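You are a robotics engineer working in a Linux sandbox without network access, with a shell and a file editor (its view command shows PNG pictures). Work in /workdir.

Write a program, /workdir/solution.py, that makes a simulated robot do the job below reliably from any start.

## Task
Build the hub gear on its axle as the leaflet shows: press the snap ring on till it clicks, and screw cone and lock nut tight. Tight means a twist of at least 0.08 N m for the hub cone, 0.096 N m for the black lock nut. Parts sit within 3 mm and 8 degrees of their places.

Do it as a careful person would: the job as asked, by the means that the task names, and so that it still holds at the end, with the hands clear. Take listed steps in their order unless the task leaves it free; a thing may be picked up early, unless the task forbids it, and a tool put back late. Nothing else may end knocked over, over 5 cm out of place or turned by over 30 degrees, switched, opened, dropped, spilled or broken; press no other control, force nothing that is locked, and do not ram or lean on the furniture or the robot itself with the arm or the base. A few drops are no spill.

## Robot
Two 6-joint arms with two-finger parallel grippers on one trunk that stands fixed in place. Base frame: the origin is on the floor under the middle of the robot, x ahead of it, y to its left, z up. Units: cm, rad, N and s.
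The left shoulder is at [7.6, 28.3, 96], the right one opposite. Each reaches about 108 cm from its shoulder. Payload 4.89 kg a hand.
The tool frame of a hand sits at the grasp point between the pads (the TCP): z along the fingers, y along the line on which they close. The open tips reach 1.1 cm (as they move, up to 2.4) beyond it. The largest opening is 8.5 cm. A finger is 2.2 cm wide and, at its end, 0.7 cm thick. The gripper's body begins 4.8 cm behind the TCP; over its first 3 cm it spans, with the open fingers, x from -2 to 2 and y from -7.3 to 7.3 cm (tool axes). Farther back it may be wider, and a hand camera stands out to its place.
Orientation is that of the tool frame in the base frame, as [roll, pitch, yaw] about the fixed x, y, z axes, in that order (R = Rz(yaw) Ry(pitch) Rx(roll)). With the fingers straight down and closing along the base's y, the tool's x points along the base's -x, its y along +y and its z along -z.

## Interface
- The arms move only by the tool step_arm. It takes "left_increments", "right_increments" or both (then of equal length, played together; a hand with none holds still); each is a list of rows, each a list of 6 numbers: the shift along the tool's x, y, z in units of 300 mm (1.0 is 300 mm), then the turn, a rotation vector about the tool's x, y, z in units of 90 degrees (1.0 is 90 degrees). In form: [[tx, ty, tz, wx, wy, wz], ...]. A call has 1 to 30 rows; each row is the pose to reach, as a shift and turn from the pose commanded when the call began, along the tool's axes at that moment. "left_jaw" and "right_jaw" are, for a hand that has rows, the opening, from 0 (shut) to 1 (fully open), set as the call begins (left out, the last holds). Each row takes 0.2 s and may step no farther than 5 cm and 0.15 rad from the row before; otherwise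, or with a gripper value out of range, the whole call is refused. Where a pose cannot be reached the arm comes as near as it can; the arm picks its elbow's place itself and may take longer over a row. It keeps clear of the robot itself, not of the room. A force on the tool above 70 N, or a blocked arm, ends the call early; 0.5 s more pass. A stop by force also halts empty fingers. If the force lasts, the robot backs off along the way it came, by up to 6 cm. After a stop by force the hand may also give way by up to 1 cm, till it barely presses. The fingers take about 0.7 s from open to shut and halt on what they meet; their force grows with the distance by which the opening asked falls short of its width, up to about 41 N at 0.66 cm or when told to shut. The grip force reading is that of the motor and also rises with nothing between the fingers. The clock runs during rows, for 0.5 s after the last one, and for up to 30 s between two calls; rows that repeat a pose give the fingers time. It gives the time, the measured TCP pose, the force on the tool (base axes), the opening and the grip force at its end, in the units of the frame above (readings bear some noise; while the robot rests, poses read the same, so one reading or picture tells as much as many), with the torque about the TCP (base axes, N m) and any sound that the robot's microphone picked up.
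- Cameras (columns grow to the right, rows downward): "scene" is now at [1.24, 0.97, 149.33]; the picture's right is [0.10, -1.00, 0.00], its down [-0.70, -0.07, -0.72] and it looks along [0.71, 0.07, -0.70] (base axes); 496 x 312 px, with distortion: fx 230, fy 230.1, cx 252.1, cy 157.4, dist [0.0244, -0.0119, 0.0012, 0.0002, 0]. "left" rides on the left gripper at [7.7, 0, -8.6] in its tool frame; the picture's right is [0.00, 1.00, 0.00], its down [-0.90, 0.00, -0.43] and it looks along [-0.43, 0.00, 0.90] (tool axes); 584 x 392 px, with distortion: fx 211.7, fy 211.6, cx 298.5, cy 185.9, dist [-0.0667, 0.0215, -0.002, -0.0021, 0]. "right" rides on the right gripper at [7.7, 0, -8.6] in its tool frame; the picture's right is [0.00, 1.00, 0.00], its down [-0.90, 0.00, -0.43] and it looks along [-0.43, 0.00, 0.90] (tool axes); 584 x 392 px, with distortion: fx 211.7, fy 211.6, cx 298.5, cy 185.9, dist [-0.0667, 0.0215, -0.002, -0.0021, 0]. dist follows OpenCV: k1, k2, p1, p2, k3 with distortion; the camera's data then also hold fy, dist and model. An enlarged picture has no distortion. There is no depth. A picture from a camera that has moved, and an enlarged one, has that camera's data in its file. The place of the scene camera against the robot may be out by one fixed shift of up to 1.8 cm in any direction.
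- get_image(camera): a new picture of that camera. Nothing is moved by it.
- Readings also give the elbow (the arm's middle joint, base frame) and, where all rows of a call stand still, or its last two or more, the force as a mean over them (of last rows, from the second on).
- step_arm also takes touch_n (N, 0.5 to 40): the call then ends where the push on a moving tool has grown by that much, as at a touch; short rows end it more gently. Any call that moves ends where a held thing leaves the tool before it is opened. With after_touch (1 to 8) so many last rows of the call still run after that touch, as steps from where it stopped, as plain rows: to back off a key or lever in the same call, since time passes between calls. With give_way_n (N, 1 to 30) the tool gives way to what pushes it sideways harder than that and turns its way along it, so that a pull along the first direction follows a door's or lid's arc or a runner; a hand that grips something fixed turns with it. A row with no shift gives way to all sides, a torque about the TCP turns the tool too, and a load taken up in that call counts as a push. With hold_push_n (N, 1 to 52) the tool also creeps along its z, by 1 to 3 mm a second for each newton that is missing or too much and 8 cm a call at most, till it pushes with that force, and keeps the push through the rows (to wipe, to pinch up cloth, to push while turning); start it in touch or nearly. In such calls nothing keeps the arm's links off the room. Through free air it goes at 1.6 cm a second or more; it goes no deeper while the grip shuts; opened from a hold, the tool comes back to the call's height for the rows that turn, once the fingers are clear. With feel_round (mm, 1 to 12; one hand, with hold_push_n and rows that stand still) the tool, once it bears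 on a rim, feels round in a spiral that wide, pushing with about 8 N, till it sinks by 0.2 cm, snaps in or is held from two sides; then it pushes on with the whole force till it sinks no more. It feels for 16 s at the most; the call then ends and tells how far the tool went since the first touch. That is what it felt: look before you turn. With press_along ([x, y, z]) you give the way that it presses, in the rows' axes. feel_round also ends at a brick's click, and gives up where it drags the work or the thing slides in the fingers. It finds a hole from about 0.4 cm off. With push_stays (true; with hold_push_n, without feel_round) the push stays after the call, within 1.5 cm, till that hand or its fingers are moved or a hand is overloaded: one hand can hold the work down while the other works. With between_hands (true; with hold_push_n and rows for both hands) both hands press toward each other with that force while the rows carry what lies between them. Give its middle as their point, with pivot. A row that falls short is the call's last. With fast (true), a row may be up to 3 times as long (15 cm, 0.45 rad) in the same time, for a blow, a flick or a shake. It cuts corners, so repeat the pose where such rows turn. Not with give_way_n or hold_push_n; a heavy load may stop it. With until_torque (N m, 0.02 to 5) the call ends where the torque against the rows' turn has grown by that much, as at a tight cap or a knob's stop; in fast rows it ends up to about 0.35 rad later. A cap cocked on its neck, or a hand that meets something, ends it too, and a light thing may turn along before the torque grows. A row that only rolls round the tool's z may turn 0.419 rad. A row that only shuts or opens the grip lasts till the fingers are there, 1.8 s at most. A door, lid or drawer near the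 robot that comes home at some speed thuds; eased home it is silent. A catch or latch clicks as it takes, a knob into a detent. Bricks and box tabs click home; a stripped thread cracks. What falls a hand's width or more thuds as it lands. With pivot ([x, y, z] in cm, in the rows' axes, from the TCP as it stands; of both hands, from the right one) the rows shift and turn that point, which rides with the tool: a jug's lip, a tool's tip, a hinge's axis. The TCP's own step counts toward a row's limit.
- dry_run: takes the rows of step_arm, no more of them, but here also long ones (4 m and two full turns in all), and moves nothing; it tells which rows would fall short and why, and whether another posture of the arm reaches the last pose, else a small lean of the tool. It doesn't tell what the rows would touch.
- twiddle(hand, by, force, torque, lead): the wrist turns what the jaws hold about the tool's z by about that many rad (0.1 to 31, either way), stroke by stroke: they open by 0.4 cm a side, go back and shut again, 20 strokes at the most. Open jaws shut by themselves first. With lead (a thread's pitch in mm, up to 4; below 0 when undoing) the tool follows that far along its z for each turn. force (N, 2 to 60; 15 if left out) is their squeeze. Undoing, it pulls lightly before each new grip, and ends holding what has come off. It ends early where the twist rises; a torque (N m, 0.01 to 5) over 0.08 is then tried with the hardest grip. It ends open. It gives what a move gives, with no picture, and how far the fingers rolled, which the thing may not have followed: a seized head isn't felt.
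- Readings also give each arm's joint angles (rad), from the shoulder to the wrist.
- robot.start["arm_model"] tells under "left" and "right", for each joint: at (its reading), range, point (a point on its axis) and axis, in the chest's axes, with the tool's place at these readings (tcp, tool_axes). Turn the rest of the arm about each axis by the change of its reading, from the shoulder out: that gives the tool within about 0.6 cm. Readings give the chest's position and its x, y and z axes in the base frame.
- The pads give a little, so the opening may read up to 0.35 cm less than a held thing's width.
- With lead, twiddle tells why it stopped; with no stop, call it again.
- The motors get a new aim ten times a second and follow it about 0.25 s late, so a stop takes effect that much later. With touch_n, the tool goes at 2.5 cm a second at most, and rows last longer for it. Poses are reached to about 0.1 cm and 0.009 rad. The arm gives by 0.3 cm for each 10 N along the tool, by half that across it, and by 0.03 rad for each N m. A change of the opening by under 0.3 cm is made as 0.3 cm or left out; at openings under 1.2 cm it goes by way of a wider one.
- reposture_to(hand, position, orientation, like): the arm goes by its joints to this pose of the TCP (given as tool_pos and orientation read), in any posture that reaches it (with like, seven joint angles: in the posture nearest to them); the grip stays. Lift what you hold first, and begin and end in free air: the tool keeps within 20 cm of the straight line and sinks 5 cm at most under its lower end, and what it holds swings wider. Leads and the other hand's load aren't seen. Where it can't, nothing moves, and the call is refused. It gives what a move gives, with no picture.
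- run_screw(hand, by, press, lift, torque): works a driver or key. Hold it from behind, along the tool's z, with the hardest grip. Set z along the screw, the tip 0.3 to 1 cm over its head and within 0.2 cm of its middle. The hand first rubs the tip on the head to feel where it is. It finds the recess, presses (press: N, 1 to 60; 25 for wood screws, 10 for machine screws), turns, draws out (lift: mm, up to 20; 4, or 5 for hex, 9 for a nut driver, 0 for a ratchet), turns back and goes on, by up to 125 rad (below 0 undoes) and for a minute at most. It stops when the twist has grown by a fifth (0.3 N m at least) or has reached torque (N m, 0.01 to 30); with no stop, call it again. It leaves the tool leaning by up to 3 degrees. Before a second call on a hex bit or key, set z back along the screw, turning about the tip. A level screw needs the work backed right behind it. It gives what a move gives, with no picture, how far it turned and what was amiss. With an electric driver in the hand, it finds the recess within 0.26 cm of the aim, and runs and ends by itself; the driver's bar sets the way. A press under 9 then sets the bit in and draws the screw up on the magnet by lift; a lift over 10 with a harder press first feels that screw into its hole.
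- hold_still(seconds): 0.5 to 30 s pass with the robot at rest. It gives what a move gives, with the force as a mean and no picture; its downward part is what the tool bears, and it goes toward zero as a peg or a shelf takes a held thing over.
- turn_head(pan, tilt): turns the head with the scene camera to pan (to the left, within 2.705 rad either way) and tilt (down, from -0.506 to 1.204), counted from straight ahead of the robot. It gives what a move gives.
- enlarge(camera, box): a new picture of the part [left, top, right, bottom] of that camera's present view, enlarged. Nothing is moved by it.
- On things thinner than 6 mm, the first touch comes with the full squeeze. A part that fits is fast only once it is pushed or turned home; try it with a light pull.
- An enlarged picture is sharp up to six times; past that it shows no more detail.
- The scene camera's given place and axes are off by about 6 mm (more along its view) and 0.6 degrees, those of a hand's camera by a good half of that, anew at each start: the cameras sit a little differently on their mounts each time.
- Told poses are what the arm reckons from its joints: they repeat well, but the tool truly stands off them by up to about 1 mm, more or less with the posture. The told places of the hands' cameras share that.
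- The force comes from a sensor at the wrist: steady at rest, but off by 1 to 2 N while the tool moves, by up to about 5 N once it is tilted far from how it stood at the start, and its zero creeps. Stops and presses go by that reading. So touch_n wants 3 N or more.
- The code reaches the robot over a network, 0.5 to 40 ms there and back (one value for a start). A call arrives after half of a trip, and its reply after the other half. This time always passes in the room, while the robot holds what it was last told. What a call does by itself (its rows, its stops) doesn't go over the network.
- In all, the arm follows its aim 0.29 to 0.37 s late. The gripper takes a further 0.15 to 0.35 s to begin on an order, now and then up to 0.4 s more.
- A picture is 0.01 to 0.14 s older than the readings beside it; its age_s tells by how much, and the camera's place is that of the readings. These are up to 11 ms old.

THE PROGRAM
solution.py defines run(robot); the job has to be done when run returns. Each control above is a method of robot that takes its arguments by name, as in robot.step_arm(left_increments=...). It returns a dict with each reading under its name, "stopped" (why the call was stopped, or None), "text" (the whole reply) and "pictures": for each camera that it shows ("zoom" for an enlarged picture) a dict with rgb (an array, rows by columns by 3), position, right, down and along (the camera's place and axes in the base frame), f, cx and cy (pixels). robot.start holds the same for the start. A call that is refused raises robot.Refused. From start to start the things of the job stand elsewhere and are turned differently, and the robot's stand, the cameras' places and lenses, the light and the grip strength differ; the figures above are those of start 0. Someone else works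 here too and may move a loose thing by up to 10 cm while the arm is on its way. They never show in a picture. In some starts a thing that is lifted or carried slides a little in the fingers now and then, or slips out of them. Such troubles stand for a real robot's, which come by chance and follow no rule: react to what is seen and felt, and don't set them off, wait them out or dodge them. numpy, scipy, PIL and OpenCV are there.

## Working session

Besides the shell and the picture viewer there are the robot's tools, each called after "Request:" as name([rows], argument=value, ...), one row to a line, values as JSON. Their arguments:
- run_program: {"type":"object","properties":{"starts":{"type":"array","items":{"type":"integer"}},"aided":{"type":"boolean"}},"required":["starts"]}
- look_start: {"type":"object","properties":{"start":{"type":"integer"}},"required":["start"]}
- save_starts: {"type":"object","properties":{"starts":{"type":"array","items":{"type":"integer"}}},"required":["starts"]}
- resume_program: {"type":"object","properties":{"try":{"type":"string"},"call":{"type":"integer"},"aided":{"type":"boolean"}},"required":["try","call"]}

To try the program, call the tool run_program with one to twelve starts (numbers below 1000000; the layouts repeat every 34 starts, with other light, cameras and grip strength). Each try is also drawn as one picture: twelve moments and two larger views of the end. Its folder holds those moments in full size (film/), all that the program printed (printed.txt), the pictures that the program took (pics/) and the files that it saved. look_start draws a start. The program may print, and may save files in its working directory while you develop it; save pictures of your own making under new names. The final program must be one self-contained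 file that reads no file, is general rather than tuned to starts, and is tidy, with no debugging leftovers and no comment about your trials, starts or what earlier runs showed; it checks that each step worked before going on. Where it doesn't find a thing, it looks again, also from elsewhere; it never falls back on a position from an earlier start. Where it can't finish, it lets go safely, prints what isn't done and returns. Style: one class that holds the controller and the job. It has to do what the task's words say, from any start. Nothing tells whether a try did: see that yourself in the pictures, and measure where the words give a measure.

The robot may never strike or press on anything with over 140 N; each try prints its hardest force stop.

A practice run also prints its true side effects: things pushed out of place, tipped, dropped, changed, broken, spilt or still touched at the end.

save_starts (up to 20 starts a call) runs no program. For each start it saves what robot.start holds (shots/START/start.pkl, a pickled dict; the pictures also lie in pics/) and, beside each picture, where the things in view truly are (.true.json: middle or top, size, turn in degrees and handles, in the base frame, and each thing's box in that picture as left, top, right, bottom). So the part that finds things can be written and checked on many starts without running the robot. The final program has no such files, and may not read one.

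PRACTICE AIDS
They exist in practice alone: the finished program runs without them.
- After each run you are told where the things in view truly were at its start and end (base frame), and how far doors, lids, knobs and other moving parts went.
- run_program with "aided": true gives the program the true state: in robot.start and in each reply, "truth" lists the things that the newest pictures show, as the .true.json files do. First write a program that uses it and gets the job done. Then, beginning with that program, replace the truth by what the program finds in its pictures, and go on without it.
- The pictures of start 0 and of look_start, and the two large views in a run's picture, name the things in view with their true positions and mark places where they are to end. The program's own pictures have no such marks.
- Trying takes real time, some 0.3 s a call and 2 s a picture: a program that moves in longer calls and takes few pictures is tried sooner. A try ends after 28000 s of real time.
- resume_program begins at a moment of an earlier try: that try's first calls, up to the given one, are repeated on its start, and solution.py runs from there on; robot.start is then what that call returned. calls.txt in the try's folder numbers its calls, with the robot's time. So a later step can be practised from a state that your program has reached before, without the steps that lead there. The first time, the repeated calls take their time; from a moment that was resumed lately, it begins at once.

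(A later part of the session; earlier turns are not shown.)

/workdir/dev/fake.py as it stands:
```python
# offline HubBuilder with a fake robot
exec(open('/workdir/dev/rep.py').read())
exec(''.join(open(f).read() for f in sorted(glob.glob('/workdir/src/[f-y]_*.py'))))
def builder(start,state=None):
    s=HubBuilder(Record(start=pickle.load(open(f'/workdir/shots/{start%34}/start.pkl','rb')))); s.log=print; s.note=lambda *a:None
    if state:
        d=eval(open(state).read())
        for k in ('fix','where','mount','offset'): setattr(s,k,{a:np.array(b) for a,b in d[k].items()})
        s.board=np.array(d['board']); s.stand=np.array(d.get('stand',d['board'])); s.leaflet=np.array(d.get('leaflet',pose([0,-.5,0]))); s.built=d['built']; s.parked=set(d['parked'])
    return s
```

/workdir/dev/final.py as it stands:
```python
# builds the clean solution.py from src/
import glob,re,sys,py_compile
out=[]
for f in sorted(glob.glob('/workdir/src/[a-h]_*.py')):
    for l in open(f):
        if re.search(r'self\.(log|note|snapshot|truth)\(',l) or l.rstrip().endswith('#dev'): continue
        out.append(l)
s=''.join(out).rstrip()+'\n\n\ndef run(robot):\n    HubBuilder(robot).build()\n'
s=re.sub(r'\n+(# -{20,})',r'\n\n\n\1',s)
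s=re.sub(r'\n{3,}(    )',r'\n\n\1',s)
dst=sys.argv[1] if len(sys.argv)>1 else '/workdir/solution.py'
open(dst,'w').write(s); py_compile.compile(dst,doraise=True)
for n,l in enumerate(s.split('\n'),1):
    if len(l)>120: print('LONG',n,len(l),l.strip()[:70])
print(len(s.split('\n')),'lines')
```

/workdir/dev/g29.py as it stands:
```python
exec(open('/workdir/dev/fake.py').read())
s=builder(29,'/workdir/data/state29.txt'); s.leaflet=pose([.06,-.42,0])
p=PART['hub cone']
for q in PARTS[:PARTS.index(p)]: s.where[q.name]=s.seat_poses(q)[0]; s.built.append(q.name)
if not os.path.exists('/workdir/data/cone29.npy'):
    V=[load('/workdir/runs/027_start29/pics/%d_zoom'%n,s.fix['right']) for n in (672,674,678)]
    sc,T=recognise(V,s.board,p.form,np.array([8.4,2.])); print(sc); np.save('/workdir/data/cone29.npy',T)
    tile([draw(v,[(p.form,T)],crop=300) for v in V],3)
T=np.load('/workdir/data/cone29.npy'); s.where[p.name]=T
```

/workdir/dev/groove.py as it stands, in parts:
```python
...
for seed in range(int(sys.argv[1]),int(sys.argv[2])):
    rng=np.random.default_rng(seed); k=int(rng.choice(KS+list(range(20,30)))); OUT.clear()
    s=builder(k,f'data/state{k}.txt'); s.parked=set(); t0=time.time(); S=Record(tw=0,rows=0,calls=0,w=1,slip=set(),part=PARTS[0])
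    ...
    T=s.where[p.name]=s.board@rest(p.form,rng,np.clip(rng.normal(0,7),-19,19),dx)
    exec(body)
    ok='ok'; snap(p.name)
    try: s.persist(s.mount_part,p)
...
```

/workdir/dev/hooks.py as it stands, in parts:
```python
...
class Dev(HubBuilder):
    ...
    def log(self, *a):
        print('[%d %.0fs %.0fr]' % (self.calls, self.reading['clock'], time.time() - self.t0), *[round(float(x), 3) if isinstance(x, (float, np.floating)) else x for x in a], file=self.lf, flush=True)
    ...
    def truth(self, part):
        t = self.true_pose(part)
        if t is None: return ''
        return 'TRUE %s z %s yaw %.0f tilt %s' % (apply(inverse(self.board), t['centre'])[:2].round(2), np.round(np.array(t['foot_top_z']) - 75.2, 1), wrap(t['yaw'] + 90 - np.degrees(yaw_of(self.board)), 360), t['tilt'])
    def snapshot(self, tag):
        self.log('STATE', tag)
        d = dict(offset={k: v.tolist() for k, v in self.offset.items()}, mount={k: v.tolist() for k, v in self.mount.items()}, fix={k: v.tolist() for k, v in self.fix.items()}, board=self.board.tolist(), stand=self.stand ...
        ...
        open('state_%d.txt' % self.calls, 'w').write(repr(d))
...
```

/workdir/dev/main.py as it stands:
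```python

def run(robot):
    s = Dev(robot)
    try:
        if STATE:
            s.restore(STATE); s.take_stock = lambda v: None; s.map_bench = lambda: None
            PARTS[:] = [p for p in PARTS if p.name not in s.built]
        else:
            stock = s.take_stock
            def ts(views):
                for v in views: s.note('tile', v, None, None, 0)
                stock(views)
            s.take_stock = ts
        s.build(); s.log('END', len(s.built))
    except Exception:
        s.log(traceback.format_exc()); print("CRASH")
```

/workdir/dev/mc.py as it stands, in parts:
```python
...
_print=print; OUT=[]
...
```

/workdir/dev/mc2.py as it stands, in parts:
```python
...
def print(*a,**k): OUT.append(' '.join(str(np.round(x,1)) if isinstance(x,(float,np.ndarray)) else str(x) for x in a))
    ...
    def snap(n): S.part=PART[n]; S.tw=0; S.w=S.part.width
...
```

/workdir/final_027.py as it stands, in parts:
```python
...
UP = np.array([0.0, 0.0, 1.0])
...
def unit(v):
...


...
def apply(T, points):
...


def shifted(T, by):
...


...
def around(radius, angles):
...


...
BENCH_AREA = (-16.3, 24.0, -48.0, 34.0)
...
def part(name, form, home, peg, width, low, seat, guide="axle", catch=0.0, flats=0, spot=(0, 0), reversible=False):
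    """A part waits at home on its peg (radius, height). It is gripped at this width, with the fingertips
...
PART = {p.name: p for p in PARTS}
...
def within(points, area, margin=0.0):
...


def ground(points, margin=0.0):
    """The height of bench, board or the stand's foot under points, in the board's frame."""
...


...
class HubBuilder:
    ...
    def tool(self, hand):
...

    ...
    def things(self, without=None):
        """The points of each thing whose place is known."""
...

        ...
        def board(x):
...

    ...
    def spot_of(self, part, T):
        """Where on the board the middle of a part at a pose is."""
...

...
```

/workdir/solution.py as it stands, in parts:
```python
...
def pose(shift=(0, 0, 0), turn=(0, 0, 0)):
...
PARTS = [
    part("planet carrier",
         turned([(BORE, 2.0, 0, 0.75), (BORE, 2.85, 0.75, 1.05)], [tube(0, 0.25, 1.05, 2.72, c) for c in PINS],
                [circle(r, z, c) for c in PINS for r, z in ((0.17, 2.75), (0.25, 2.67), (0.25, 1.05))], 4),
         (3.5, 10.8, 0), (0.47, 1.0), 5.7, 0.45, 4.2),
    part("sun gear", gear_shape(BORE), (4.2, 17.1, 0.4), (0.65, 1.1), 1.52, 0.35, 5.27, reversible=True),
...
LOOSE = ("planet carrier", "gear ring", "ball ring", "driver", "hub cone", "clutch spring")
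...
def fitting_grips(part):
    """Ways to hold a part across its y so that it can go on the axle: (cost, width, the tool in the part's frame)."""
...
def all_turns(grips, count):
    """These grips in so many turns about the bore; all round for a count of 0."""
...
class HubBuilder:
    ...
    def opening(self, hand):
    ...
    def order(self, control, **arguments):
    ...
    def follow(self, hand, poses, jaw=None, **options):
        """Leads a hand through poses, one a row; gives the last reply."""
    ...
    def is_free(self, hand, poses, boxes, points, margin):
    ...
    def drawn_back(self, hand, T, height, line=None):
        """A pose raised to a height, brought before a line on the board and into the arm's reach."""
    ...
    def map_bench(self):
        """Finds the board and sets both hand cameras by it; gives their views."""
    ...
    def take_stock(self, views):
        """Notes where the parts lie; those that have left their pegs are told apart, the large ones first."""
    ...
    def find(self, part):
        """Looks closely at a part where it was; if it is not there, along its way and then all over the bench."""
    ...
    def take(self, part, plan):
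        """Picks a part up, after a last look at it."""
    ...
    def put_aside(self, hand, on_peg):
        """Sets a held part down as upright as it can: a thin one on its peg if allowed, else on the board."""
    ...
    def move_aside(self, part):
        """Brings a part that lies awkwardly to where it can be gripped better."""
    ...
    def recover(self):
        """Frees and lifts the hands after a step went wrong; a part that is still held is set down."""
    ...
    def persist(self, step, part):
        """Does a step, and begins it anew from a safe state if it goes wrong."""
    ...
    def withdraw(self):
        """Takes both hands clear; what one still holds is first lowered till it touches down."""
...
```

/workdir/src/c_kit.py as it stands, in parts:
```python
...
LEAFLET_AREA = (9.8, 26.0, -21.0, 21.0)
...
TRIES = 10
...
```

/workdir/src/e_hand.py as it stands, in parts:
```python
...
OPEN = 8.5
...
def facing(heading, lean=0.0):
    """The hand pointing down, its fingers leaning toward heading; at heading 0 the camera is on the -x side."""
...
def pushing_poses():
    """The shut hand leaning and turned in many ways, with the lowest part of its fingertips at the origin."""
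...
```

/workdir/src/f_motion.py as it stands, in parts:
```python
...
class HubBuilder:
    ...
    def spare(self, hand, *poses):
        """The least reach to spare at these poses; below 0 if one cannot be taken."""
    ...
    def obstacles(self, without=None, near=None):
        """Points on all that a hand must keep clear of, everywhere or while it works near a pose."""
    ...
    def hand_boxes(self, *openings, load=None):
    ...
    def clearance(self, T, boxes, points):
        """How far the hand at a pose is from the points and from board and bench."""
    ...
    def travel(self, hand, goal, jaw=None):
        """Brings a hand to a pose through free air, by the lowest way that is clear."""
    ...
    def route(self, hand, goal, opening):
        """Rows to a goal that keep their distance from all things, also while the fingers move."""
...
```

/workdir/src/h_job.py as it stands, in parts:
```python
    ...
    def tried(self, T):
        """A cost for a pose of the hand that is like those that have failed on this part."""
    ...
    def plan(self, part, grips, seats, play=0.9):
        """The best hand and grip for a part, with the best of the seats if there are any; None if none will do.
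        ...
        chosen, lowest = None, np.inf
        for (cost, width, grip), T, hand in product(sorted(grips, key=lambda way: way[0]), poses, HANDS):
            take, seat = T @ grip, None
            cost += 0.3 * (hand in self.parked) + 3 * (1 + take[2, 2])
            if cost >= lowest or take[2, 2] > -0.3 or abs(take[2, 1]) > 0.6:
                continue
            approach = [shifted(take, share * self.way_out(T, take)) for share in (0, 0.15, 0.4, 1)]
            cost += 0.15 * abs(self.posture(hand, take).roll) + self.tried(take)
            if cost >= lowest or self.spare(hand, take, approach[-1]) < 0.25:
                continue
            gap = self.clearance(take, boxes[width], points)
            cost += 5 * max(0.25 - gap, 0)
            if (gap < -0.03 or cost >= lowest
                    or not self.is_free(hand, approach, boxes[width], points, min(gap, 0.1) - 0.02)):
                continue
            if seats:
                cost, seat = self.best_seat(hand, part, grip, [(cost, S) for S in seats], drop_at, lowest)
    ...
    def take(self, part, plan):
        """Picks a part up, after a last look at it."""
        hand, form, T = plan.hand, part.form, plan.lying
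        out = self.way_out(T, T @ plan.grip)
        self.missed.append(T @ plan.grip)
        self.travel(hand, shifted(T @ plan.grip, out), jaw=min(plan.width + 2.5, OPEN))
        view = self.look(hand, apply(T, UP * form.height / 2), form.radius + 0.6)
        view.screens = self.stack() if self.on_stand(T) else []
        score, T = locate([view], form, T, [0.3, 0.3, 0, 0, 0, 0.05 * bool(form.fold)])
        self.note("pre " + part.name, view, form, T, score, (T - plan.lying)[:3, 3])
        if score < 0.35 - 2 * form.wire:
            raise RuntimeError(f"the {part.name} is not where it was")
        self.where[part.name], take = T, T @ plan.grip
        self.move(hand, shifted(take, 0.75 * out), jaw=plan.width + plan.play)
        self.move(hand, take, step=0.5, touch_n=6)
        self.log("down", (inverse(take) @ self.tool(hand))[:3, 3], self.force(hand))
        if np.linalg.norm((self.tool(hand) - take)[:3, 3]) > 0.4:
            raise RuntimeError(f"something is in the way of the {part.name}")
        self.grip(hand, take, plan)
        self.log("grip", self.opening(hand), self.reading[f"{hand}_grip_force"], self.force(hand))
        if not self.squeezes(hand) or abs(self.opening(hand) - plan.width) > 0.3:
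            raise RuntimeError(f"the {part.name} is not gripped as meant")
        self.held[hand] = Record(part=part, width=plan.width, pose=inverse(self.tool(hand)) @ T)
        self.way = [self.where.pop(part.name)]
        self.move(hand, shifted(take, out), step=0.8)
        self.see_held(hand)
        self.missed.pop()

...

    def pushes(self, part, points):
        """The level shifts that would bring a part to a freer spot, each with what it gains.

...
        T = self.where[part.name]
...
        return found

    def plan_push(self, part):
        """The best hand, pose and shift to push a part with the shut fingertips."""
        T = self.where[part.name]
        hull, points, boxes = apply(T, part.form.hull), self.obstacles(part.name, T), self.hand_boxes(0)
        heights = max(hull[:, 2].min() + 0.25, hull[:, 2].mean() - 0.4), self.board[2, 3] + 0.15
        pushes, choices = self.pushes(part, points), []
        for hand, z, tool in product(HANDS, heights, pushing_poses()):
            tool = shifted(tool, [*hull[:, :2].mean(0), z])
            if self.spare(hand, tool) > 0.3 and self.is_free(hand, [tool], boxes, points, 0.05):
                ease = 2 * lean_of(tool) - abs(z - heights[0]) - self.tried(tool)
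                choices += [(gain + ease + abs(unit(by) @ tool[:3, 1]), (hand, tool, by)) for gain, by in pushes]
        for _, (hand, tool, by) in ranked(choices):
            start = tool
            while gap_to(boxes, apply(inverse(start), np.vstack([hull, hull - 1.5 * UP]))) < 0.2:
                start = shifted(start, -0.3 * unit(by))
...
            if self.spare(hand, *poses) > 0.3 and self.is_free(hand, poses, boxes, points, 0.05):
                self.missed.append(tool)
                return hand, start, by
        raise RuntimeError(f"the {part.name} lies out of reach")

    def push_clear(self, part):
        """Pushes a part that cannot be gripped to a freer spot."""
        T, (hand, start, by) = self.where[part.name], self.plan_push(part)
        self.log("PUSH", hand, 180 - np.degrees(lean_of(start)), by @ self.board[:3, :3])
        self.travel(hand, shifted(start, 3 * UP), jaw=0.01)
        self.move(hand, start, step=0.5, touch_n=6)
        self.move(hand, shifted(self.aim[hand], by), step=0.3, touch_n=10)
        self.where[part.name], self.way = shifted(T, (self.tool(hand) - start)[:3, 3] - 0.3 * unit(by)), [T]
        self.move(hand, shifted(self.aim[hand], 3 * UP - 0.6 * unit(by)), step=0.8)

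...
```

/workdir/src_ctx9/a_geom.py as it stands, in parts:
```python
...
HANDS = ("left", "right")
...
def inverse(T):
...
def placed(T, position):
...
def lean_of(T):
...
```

```bash
cd /workdir && python3 - <<'EOF'
def sub(p,old,new):
    s=open(p).read(); assert s.count(old)==1,(p,old,s.count(old)); open(p,'w').write(s.replace(old,new))
p='src/h_job.py'; s=open(p).read()
old=s[s.index("    def pushes(self, part, points):"):s.index("    def plan_push(self, part):")]
new='''    def pushes(self, part, points):
        """The level shifts that would bring a part to a freer spot, each with what it gains.

        In the groove between board and leaflet that is toward one of the groove's ends."""
        T = self.where[part.name]
        hull, spot, found = apply(T, part.form.hull), self.spot_of(part, T), []
        tree = cKDTree(points[points[:, 2] > hull[:, 2].min() + 0.3])
        shifts = [(-x / 3, x, y) for x, y in around(3, np.arange(12) * np.pi / 6)]
        if within(spot - self.leaflet[:2, 3], LEAFLET_AREA, 2.5):
            shifts += [(0.3 * min(abs(spot[1] + y - self.leaflet[1, 3]), 24.5) - 0.08 * abs(y), 0, y)
                       for y in np.arange(-25.5, 26, 1.5) if abs(y) > 2]
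        for gain, x, y in shifts:
            by, end = self.board[:3, :3] @ [x, y, 0], spot + [x, y]
            room = [tree.query(hull + way * unit(by))[0].min() for way in np.arange(0, np.hypot(x, y) + 0.1, 0.75)]
            if (min(room) > min(room[0] - 0.15, 0.5) and within(end, BENCH_AREA, -part.form.radius)
                    and ground(end) <= ground(spot) and not within(end - self.leaflet[:2, 3], LEAFLET_AREA)
                    and not self.meets_parts(part, T, by)):
                found.append((gain + min(room[-1], 3), by))
        return found

    def meets_parts(self, part, T, by):
        """Whether a part would run into another one on its way."""
        hull = apply(T, part.form.hull)
        tree = cKDTree(np.vstack(self.things(part.name)))
        return False

'''
# one tree for all obstacles is enough if the check is made against other parts separately
new=new[:new.index("    def meets_parts")].replace('''        tree = cKDTree(points[points[:, 2] > hull[:, 2].min() + 0.3])
''','''        others = [apply(at, PART[name].form.hull) for name, at in self.where.items() if name != part.name]
        trees = cKDTree(points[points[:, 2] > hull[:, 2].min() + 0.3]), cKDTree(np.vstack(others))
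''').replace('''            room = [tree.query(hull + way * unit(by))[0].min() for way in np.arange(0, np.hypot(x, y) + 0.1, 0.75)]
            if (min(room) > min(room[0] - 0.15, 0.5) and within(end, BENCH_AREA, -part.form.radius)
                    and ground(end) <= ground(spot) and not within(end - self.leaflet[:2, 3], LEAFLET_AREA)
                    and not self.meets_parts(part, T, by)):
                found.append((gain + min(room[-1], 3), by))
''','''            room = np.array([[tree.query(hull + way * unit(by))[0].min() for tree in trees]
                             for way in np.arange(0, np.hypot(x, y) + 0.1, 0.75)])
            if ((room > np.minimum(room[0] - 0.15, 0.5)).all() and within(end, BENCH_AREA, -part.form.radius)
                    and ground(end) <= ground(spot) and not within(end - self.leaflet[:2, 3], LEAFLET_AREA)):
                found.append((gain + min(room[-1, 0], 3), by))
''')
sub(p,old,new)
sub(p,"np.outer(np.linspace(0, 1, 6), by)","np.linspace(0, by, int(np.hypot(*by[:2])))")
sub(p,"            poses = [shifted(start, step) for step in (3 * UP, *np.linspace(0, by, int(np.hypot(*by[:2]))), by + 3 * UP)]\n",
"            steps = by + 3 * UP, *np.linspace(by, 0, int(np.linalg.norm(by)) + 1), 3 * UP\n            poses = [shifted(start, step) for step in steps]\n")
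sub(p,"3 * UP - 0.2 * by)","3 * UP - 0.6 * unit(by))")
sub(p,"shifted(T, 0.9 * (self.tool(hand) - start)[:3, 3]), [T]","shifted(T, (self.tool(hand) - start)[:3, 3] - 0.3 * unit(by)), [T]")
EOF
(timeout 570 python3 dev/groove.py 0 30 > /tmp/a.txt 2>&1 & timeout 570 python3 dev/groove.py 30 60 > /tmp/b.txt 2>&1; wait); cat /tmp/a.txt /tmp/b.txt | grep -E "PUSH|FAIL|rror" | cut -c1-230; cat /tmp/a.txt /tmp/b.txt | wc -l
```

```text
0 25 ok clutch spring [8.4 4.5] 88 [97.  2.] 19s :: PUSH left 20.0 [-0.  19.5  0. ] | PLAN  left lean 90 gap 0.00 | ASIDE [-9.5 -4.4  0.7] 90.0 180.0 | PLAN  left lean 55 gap 0.27
1 14 ok hub sprocket [5.7 2.3] 0 [98. 16.] 14s :: PUSH left 20.0 [0. 3. 0.] | PLAN  left lean 10 gap -0.01
2 25 ok planet gear 1 [ 8.5 -2.9] 98 [97. -5.] 24s :: PUSH right 20.0 [  0.  -22.5   0. ] | PUSH right 10.0 [ 3. -0.  0.] | PLAN  right lean 45 gap 0.02
3 24 ok planet gear 2 [8.4 2.9] 34 [96. 13.] 23s :: PUSH left 10.0 [-0. 21.  0.] | PLAN  left lean 37 gap 0.14
6 13 ok clutch spring [  8.4 -17.9] 91 [92.  0.] 18s :: PUSH right 32.0 [ -0.  -16.5   0. ] | PLAN  right lean 55 gap 0.04
7 28 FAIL ball cage [ 6.8 -1.9] 0 [ 83. -10.] 346s :: PUSH right 0.0 [-1.5 -2.6  0. ] | PUSH right 10.0 [0. 3. 0.] | PUSH left 20.0 [0. 3. 0.] | PUSH left 20.0 [0. 3. 0.] | PUSH left 10.0 [-1.5  2.6  0. ]
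9 13 ok lock nut [  8.6 -11.6] 90 [92.  7.] 7s :: PUSH right 20.0 [ -0.  -22.5   0. ] | PLAN  left lean 55 gap 0.03
10 23 ok planet gear 4 [ 8.5 -5.5] 1 [99. 13.] 22s :: PUSH left 20.0 [ 0.  25.5  0. ] | PUSH left 0.0 [0.  4.5 0. ] | PLAN  left lean 10 gap 0.06
12 18 ok lock nut [8.5 5.2] 110 [87.  3.] 16s :: PUSH left 32.0 [-0.  19.5  0. ] | PLAN  left lean 60 gap 0.01 | ASIDE [-8.5  0.5  0.3] 20.0 140.0 | PLAN  right lean 37 gap 0.28
31 16 ok clutch spring [8.5 4.2] 179 [86. 20.] 22s :: PUSH left 0.0 [ 0.  19.5  0. ] | PLAN  left lean 5 gap 0.06
32 26 FAIL hub cone [ 8.5 -0.2] 50 [100.  15.] 52s :: PUSH left 60.0 [ 0. -3.  0.] | : OOR | : OOR | : OOR | : OOR | : OOR | : OOR | : OOR | : OOR | : OOR
34 1 ok planet gear 1 [ 8.4 18. ] 110 [95. 10.] 9s :: PUSH left 10.0 [-0.  6.  0.] | PLAN  left lean 45 gap 0.02 | ASIDE [-8.5  0.5  0.1] 10.0 145.0 | PLAN  right lean 0 gap 0.32
36 12 FAIL clutch [ 8.7 -1.8] 121 [ 83. -17.] 38s :: PUSH right 20.0 [  0. -24.   0.] | PUSH right 0.0 [ 2.6 -1.5  0. ] | PUSH right 0.0 [ 1.5 -2.6  0. ] | PUSH right 10.0 [-0. -3.  0.] | PUSH right 10.0
39 29 ok planet gear 3 [8.4 1.3] 107 [91. -4.] 20s :: PUSH left 20.0 [-0.  22.5  0. ] | PLAN  left lean 60 gap 0.02 | ASIDE [-8.5  0.5  0.3] 20.0 140.0 | PLAN  right lean 10 gap 0.30
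44 20 FAIL snap ring [7.4 2.3] 8 [85.  4.] 189s :: PLAN  left lean 16 gap 0.11 | : there is no free way for the left hand | PLAN  left lean 16 gap 0.11 | : there is no free way for the left hand | PLAN
46 15 ok planet gear 3 [ 8.5 -1.9] 7 [89.  5.] 17s :: PUSH right 10.0 [  0. -24.   0.] | PLAN  right lean 16 gap 0.20
47 2 ok spring collar [  8.5 -13.3] 8 [93. -1.] 14s :: PUSH right 20.0 [  0. -21.   0.] | PLAN  right lean 10 gap -0.01
48 3 ok clutch spring [8.4 1.3] 87 [95. 12.] 23s :: PUSH left 32.0 [-0.  22.5  0. ] | PLAN  left lean 90 gap 0.21 | ASIDE [-9.5 -4.4  0.7] 90.0 180.0 | PLAN  left lean 55 gap 0.27
49 1 ok hub cone [8.3 1.7] 76 [92. -6.] 13s :: PUSH left 45.0 [ 0.  22.5  0. ] | PLAN  left lean 90 gap 0.49 | ASIDE [-10.5  -0.5   0.4] 35.0 125.0 | PLAN  right lean 0 gap 0.46
51 12 ok lock washer [8.7 0.6] 22 [ 84. -15.] 39s :: PUSH right 0.0 [  0.  -25.5   0. ] | PLAN  right lean 23 gap 0.06
52 28 ok planet gear 3 [ 8.2 -0.4] 130 [85. -9.] 25s :: PUSH right 10.0 [  0. -24.   0.] | PLAN  right lean 45 gap 0.19
40
```

```bash
cd /workdir && python3 - <<'EOF'
def sub(p,old,new):
    s=open(p).read(); assert s.count(old)==1,(p,old,s.count(old)); open(p,'w').write(s.replace(old,new))
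p='src/h_job.py'
sub(p,"LEAFLET_AREA, 2.5):","LEAFLET_AREA, 5.0):")
sub(p,"In the groove between board and leaflet that is toward one of the groove's ends.","At the leaflet's foot that is toward one of its ends.")
sub(p,"""        self.travel(hand, shifted(T @ plan.grip, out), jaw=min(plan.width + 2.5, OPEN))
""","""        above, wide = shifted(T @ plan.grip, out), min(plan.width + 2.5, OPEN)
        roomy = self.clearance(above, self.hand_boxes(wide), self.obstacles(part.name, T)) > 0.4
        self.travel(hand, above, jaw=wide if roomy else plan.width + plan.play)
""")
EOF
(for k in 7 44 ; do W=600 timeout 280 python3 dev/groove.py $k $((k+1)); done > /tmp/a.txt 2>&1 & for k in 36 32; do W=600 timeout 280 python3 dev/groove.py $k $((k+1)); done > /tmp/b.txt 2>&1; wait); cat /tmp/a.txt /tmp/b.txt; cat > dev/t.py <<'EOF'
exec(open('/workdir/dev/g29.py').read())
t0=time.time()
for h in HANDS: s.aim[h]=placed(facing(0), s.arm[h].base + [46, 0, 10])
h,st,by=s.plan_push(p); print(h,180-np.degrees(lean_of(st)),by,len(s.route(h,shifted(st,3*UP),.01)),time.time()-t0)
EOF
cd dev; python3 t.py
```

```text
7 28 FAIL ball cage [ 6.8 -1.9] 0 [ 83. -10.] 250s :: PUSH left 20.0 [-0.  16.5  0. ] | PUSH left 0.0 [ 0. -3.  0.] | PUSH left 10.0 [-0.  3.  0.] | PUSH left 0.0 [ 0. -3.  0.] | PUSH left 0.0 [-0.  3.  0.] | PUSH left 0.0 [ 0. -3.  0.] | PUSH left 0.0 [-0.  3.  0.] | PUSH left 45.0 [ 0. -3.  0.] | PUSH left 45.0 [-0.  3.  0.] | PUSH left 45.0 [ 0. -3.  0.] | : the  could not be taken to the axle as it lay
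44 20 FAIL snap ring [7.4 2.3] 8 [85.  4.] 193s :: PLAN  left lean 16 gap 0.11 | : there is no free way for the left hand | PLAN  left lean 16 gap 0.11 | : there is no free way for the left hand | PLAN  left lean 16 gap 0.11 | : there is no free way for the left hand | PLAN  left lean 16 gap 0.11 | : there is no free way for the left hand | PLAN  left lean 16 gap 0.11 | : there is no free way for the left hand | PLAN  left lean 16 gap -0.01 | : there is no free way for the left hand | PLAN  left lean 16 gap 0.11 | : there is no free way for the left hand | PLAN  left lean 16 gap -0.01 | : there is no free way for the left hand | PLAN  left lea
36 12 FAIL clutch [ 8.7 -1.8] 121 [ 83. -17.] 43s :: PUSH right 20.0 [  0. -24.   0.] | PUSH right 0.0 [ 0. -9.  0.] | PUSH right 0.0 [-3.  0.  0.] | PUSH right 0.0 [-3.  0.  0.] | PUSH right 0.0 [-3.  0.  0.] | PUSH right 0.0 [-3.  0.  0.] | PUSH right 0.0 [-3.  0.  0.] | PUSH right 0.0 [-3.  0.  0.] | PUSH right 0.0 [-3.  0.  0.] | PUSH right 0.0 [-3.  0.  0.] | : the  could not be taken to the axle as it lay
32 26 FAIL hub cone [ 8.5 -0.2] 50 [100.  15.] 52s :: PUSH left 60.0 [ 0. -3.  0.] | : OOR | : OOR | : OOR | : OOR | : OOR | : OOR | : OOR | : OOR | : OOR
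right 32.0 [-0.026  4.5    0.   ] 31 10.255629062652588
```

```bash
cd /workdir && python3 - <<'EOF'
s=open('dev/groove.py').read()
s=s.replace("    ok='ok'; snap(p.name)","""    if os.environ.get('DBG'):
        rt=s.route; TRIES=2
        def route(h,g,o):
            try: return rt(h,g,o)
            except RuntimeError:
                P=s.obstacles(); bx=s.hand_boxes(o,load=s.held[h]); ib=inverse(s.board)
                _print("NOWAY",[f.name for f in traceback.extract_stack()[-5:-1]],bool(s.held[h]),o)
                for T in (s.aim[h],g): _print("   ",apply(ib,T[:3,3]).round(1),(ib@T)[:3,2].round(2),(ib@T)[:3,0].round(2),"spare %.1f"%s.spare(h,T),np.round([s.clearance(shifted(T,UP*z),bx,P) for z in range(14)],1))
                raise
        s.route=route
    ok='ok'; snap(p.name)""")
s=s.replace("    exec(body)","""    if seed==-1:
        exec(open('/workdir/dev/g29.py').read().split('\\n',1)[1]); k=29
    exec(body)""").replace("default_rng(seed)","default_rng(abs(seed))")
open('dev/groove.py','w').write(s)
EOF
(DBG=1 W=100 timeout 280 python3 dev/groove.py 44 45 > /tmp/a.txt 2>&1 & W=600 timeout 280 python3 dev/groove.py -1 0 > /tmp/b.txt 2>&1; wait); cat /tmp/a.txt /tmp/b.txt
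```

```text
NOWAY ['mount_part', 'tk', 'take', 'travel'] False 6.98
    [-24.6  46.9  30.9] [ 0. -0. -1.] [-1.    0.02 -0.  ] spare 33.2 [30.5 31.5 32.5 33.5 34.5 35.5 36.5 37.5 38.5 39.5 40.5 41.5 42.5 43.5]
    [6.9 2.1 6.1] [-0.12  0.12 -0.98] [-0.92  0.36  0.16] spare 0.8 [0.6 0.5 0.9 1.  0.9 0.7 1.3 1.9 2.4 3.3 3.3 5.6 6.2 6.6]
NOWAY ['mount_part', 'tk', 'take', 'travel'] False 6.98
    [-24.6  46.9  30.9] [ 0. -0. -1.] [-1.    0.02 -0.  ] spare 33.2 [30.5 31.5 32.5 33.5 34.5 35.5 36.5 37.5 38.5 39.5 40.5 41.5 42.5 43.5]
    [6.9 2.1 6.1] [-0.12  0.12 -0.98] [-0.92  0.36  0.16] spare 0.8 [0.6 0.5 0.9 1.  0.9 0.7 1.3 1.9 2.4 3.3 3.3 5.6 6.2 6.6]
44 20 FAIL snap ring [7.4 2.3] 8 [85.  4.] 27s :: PLAN  left lean 16 gap 0.11 | : there is no free way for the left hand | PLAN  left lean 16 gap 0.11
-1 29 ok hub cone [8.3 0.7] 115 [92. -5.] 31s :: PUSH right 32.0 [-0.   4.5  0. ] | PUSH left 20.0 [-0.  19.5  0. ] | PLAN  left lean 75 gap 0.27 | ASIDE [-8.5  0.5  0.4] 35.0 140.0 | PLAN  left lean 30 gap -0.01
```

```bash
cd /workdir && python3 - <<'EOF'
def sub(p,old,new):
    s=open(p).read(); assert s.count(old)==1,(p,old,s.count(old)); open(p,'w').write(s.replace(old,new))
p='src/h_job.py'
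sub(p,"if cost >= lowest or self.spare(hand, take, approach[-1]) < 0.25:","if cost >= lowest or self.tried(take) > 5 or self.spare(hand, take, approach[-1]) < 0.25:")
EOF
W=700 timeout 400 python3 dev/groove.py 44 45; cat dev/drop.py dev/build.sh dev/tr.py
```

```text
44 20 ok snap ring [7.4 2.3] 8 [85.  4.] 56s :: PLAN  left lean 16 gap 0.11 | : there is no free way for the left hand | PLAN  left lean 16 gap 0.11 | : there is no free way for the left hand | PLAN  left lean 15 gap -0.01 | ASIDE [ -5.2 -20.9   0.8] 0.0 165.0 | PLAN  left lean 0 gap 0.39

class Dropper(Dev):
    todo = set()
    def follow(self, hand, poses, jaw=None, **o):
        load = self.held[hand]
        if load and load.part.name in self.todo and len(poses) > 12 and not o:
            self.todo.discard(load.part.name)
            k = 1 + int(self.rng.random() ** 2 * 0.75 * len(poses))
            super().follow(hand, poses[:k])
            self.log('DROP', load.part.name, apply(inverse(self.board), (self.tool(hand) @ load.pose)[:3, 3]))
            super().follow(hand, [poses[k - 1]] * int(self.rng.integers(2, 6)) + poses[k:k + 3], jaw=self.opening(hand) + 0.6)
            super().follow(hand, [self.aim[hand]], jaw=0)
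            self.order('get_image', camera=hand); self.log('   fell', self.truth(load.part))
            return dict(stopped='the held thing left the tool')
        return super().follow(hand, poses, jaw, **o)

def run(robot):
    s = Dropper(robot); s.rng = np.random.default_rng(int(robot.start['left_tool_pos'][0] * 100) + SEED)
    s.todo = {p.name for p in PARTS if s.rng.random() < (0.12 if 'planet g' in p.name else 0.36)}
    try:
        views = s.map_bench()
        for v in views: s.note('tile', v, None, None, 0)
        s.take_stock(views); s.take_stock = lambda v: None; s.map_bench = lambda: None
        s.build(); s.log('END', len(s.built))
        for part in PARTS[len(s.built) + 1:]:
            if part.name in s.todo:
                def pick(part, again):
                    if again or part.name in LOOSE: s.find(part)
                    seats = [s.stand @ pose(UP * 11.5, UP * k * np.pi / 6) for k in range(12)]
                    plan = s.plan(part, all_turns(fitting_grips(part), part.flats), seats)
                    if not plan: s.move_aside(part); raise RuntimeError('rough')
                    s.take(part, plan)
                    if not again: s.travel(plan.hand, s.over_axle(plan.seat, 1.6) @ plan.grip)
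                    s.put_aside(plan.hand, True)
                s.snapshot(part.name)
                try: s.persist(pick, part); s.log('PICKED', part.name)
                except RuntimeError as e: s.log('FAILED', e); s.recover()
    except Exception:
        s.log(traceback.format_exc()); print("CRASH")
SEED = 2
_print = print
def print(*a, **k):
    if k or str(a[0]).startswith(('The hub', 'CRASH')): _print(*a, **k)
    elif str(a[0]).startswith('Stopped'): _print(a[0].split('. Not')[0])
#!/bin/bash
# build.sh main.py [statefile]
cd /workdir
cat src/[a-y]_*.py dev/hooks.py > solution.py
if [ -n "$2" ]; then echo "STATE = $(cat $2)" >> solution.py; else echo "STATE = None" >> solution.py; fi
cat $1 >> solution.py
python3 -m py_compile solution.py
# tr.py rundirs -> one line per part that had trouble
import re,sys
for d in sys.argv[1:]:
    print('==',d.split('/')[-1]); ev=[]; part='map'
    def flush():
        if ev: print('  ',part+':',' '.join(ev))
    for l in open(d+'/log.txt'):
        m=re.match(r'\[(\d+) \d+s \d+r\] +(.*)',l)
        if not m:
            if 'Error' in l and not l.startswith(' '): ev.append(l.strip()[:80])
            continue
        t=m[2]
        if t.startswith('STATE'): flush(); ev=[]; part=m[1]+' '+t[6:]
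        elif t.startswith('DROP'): ev.append('DROP z%.0f'%float(t.rstrip(']').split()[-1]))
        elif t.startswith('fell'): ev.append('('+re.sub(r' +',' ',re.sub(r'fell|TRUE|yaw \S+','',t)).strip()+')')
        elif t.startswith('TROUBLE'): ev.append('|'+re.sub(r'the '+part.split(' ',1)[-1]+' ?','',t[8:])[:24])
        elif t.startswith(('PICKED','FAILED','END')): ev.append(t[:6])
    flush()
```

```bash
cd /workdir && cat > dev/exp13.py <<'EOF'

class Groover(Dev):
    ghost = np.zeros((0, 3))
    def obstacles(self, *a, **k): return np.vstack([super().obstacles(*a, **k), self.ghost])
    def dump(self, hand, y):
        load = self.held[hand]; P, B = self.obstacles(near=self.stand), self.hand_boxes(self.opening(hand) + .6, load=load)
        for z in (2.2, 3.2, 5, 8, 12):
            for T in pushing_poses()[::3]:
                T = shifted(T, apply(self.board, [7.6 + .45 * z, y, z]) - apply(T @ load.pose, UP * load.part.form.height / 2))
                if self.spare(hand, T) > .5 and self.is_free(hand, [T], B, P, 0.15):
                    try: self.route(hand, T, self.opening(hand))
                    except RuntimeError: break
                    self.travel(hand, T); self.log('DROP', load.part.name, [y, z])
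                    self.follow(hand, [T] * 8, jaw=self.opening(hand) + .6)
                    self.order('get_image', camera=hand); self.log('   fell', self.truth(load.part))
                    self.held[hand] = None; self.way = [T]
                    self.travel(hand, self.drawn_back(hand, placed(facing(0), T[:3, 3]), self.board[2, 3] + 18, -4))
                    raise RuntimeError('dumped')

def run(robot):
    s = Groover(robot); rng = np.random.default_rng(int(robot.start['left_tool_pos'][0] * 100) + 1)
    names = ['sun gear', 'planet gear 1', 'planet gear 3', 'clutch', 'clutch spring', 'spring collar', 'hub cone', 'lock washer', 'lock nut']
    try:
        s.take_stock(s.map_bench())
        for name in rng.permutation(names)[:4]:
            part = PART[name]; s.ghost = np.zeros((0, 3))
            def pick(part, again):
                if again: s.ghost = np.vstack([apply(s.stand @ q.seat, q.form.hull) for q in PARTS[:PARTS.index(part)]])
                if again or part.name in LOOSE: s.find(part)
                seats = [s.stand @ pose(UP * 11.5, UP * k * np.pi / 6) for k in range(12)]
                plan = s.plan(part, all_turns(fitting_grips(part), part.flats), seats)
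                if not plan: s.move_aside(part); raise RuntimeError('rough')
                s.take(part, plan)
                if not again: s.dump(plan.hand, rng.uniform(-4, 4))
                s.put_aside(plan.hand, True)
            s.snapshot(part.name)
            try: s.persist(pick, part); s.log('PICKED', part.name)
            except RuntimeError as e: s.log('FAILED', e); s.recover()
        s.withdraw()
    except Exception:
        s.log(traceback.format_exc()); print("CRASH")
_print = print
def print(*a, **k):
    if k or str(a[0]).startswith(('The hub', 'CRASH')): _print(*a, **k)
EOF
sed -i "s/        elif t.startswith(('PICKED','FAILED','END')): ev.append(t\[:6\])/        elif t.startswith(('PICKED','FAILED','END','ASIDE')): ev.append(t[:6])\n        elif t.startswith('PUSH'): ev.append('PUSH@%s(%.0f,%.0f)'%(m[1],*map(float,t[t.index('[')+1:-1].split()[:2])))/" dev/tr.py; dev/build.sh dev/exp13.py
```

```text
(no output)
```

```bash
cd /workdir && ls && cat dev/exp13.py && cat dev/build.sh && wc -l src/* solution.py final_027.py
```

```text
__pycache__
data
dev
final_027.py
pics
runs
shots
solution.py
src
src_ctx5
src_ctx8
src_ctx9
start0
t0.py

class Groover(Dev):
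    ghost = np.zeros((0, 3))
    def obstacles(self, *a, **k): return np.vstack([super().obstacles(*a, **k), self.ghost])
    def dump(self, hand, y):
        load = self.held[hand]; P, B = self.obstacles(near=self.stand), self.hand_boxes(self.opening(hand) + .6, load=load)
        for z in (2.2, 3.2, 5, 8, 12):
            for T in pushing_poses()[::3]:
                T = shifted(T, apply(self.board, [7.6 + .45 * z, y, z]) - apply(T @ load.pose, UP * load.part.form.height / 2))
                if self.spare(hand, T) > .5 and self.is_free(hand, [T], B, P, 0.15):
                    try: self.route(hand, T, self.opening(hand))
                    except RuntimeError: break
                    self.travel(hand, T); self.log('DROP', load.part.name, [y, z])
                    self.follow(hand, [T] * 8, jaw=self.opening(hand) + .6)
                    self.order('get_image', camera=hand); self.log('   fell', self.truth(load.part))
                    self.held[hand] = None; self.way = [T]
                    self.travel(hand, self.drawn_back(hand, placed(facing(0), T[:3, 3]), self.board[2, 3] + 18, -4))
                    raise RuntimeError('dumped')

def run(robot):
    s = Groover(robot); rng = np.random.default_rng(int(robot.start['left_tool_pos'][0] * 100) + 1)
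    names = ['sun gear', 'planet gear 1', 'planet gear 3', 'clutch', 'clutch spring', 'spring collar', 'hub cone', 'lock washer', 'lock nut']
    try:
        s.take_stock(s.map_bench())
        for name in rng.permutation(names)[:4]:
            part = PART[name]; s.ghost = np.zeros((0, 3))
            def pick(part, again):
                if again: s.ghost = np.vstack([apply(s.stand @ q.seat, q.form.hull) for q in PARTS[:PARTS.index(part)]])
                if again or part.name in LOOSE: s.find(part)
                seats = [s.stand @ pose(UP * 11.5, UP * k * np.pi / 6) for k in range(12)]
                plan = s.plan(part, all_turns(fitting_grips(part), part.flats), seats)
                if not plan: s.move_aside(part); raise RuntimeError('rough')
                s.take(part, plan)
                if not again: s.dump(plan.hand, rng.uniform(-4, 4))
                s.put_aside(plan.hand, True)
            s.snapshot(part.name)
            try: s.persist(pick, part); s.log('PICKED', part.name)
            except RuntimeError as e: s.log('FAILED', e); s.recover()
        s.withdraw()
    except Exception:
        s.log(traceback.format_exc()); print("CRASH")
_print = print
def print(*a, **k):
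    if k or str(a[0]).startswith(('The hub', 'CRASH')): _print(*a, **k)
#!/bin/bash
# build.sh main.py [statefile]
cd /workdir
cat src/[a-y]_*.py dev/hooks.py > solution.py
if [ -n "$2" ]; then echo "STATE = $(cat $2)" >> solution.py; else echo "STATE = None" >> solution.py; fi
cat $1 >> solution.py
python3 -m py_compile solution.py
    88 src/a_geom.py
   123 src/b_shapes.py
   152 src/c_kit.py
   214 src/d_vision.py
   305 src/e_hand.py
   224 src/f_motion.py
   282 src/g_sight.py
   572 src/h_job.py
  2057 solution.py
  1886 final_027.py
  5903 total
```

```bash
cd /workdir; ls runs
```

```text
003_start0
004_start18
005_start11
006_start11
007_start11
008_start11
009_start11
010_start11
011_start11
012_start11
013_start0
013_start1
013_start2
013_start3
013_start4
013_start5
013_start6
013_start7
013_start8
013_start9
014_start1
015_start10
015_start12
015_start13
015_start14
015_start15
015_start16
015_start17
015_start18
015_start19
015_start5
016_start11
016_start14
016_start18
016_start6
016_start8
017_start0
017_start1
017_start10
017_start12
017_start14
017_start15
017_start16
017_start17
017_start18
017_start2
017_start6
017_start8
018_start0
018_start10
018_start12
018_start14
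018_start16
018_start17
018_start19
018_start2
018_start6
018_start8
019_start14
019_start3
019_start4
019_start5
020_start14
020_start4
020_start7
021_start1
021_start11
021_start13
021_start14
021_start15
021_start18
021_start3
021_start4
021_start5
021_start6
021_start7
021_start9
022_start10
022_start12
022_start4
022_start6
022_start7
023_start34
023_start36
023_start40
023_start42
023_start44
023_start45
023_start46
023_start48
023_start50
023_start51
023_start52
023_start53
024_start1
024_start11
024_start13
024_start14
024_start15
024_start17
024_start3
024_start4
024_start5
024_start6
024_start7
024_start9
025_start68
025_start69
025_start70
025_start72
025_start74
025_start76
025_start78
025_start80
025_start82
025_start84
025_start86
025_start87
026_start104
026_start105
026_start107
026_start109
026_start110
026_start111
026_start113
026_start115
026_start117
026_start119
026_start121
026_start72
027_start20
027_start21
027_start22
027_start23
027_start24
027_start25
027_start26
027_start27
027_start28
027_start29
```

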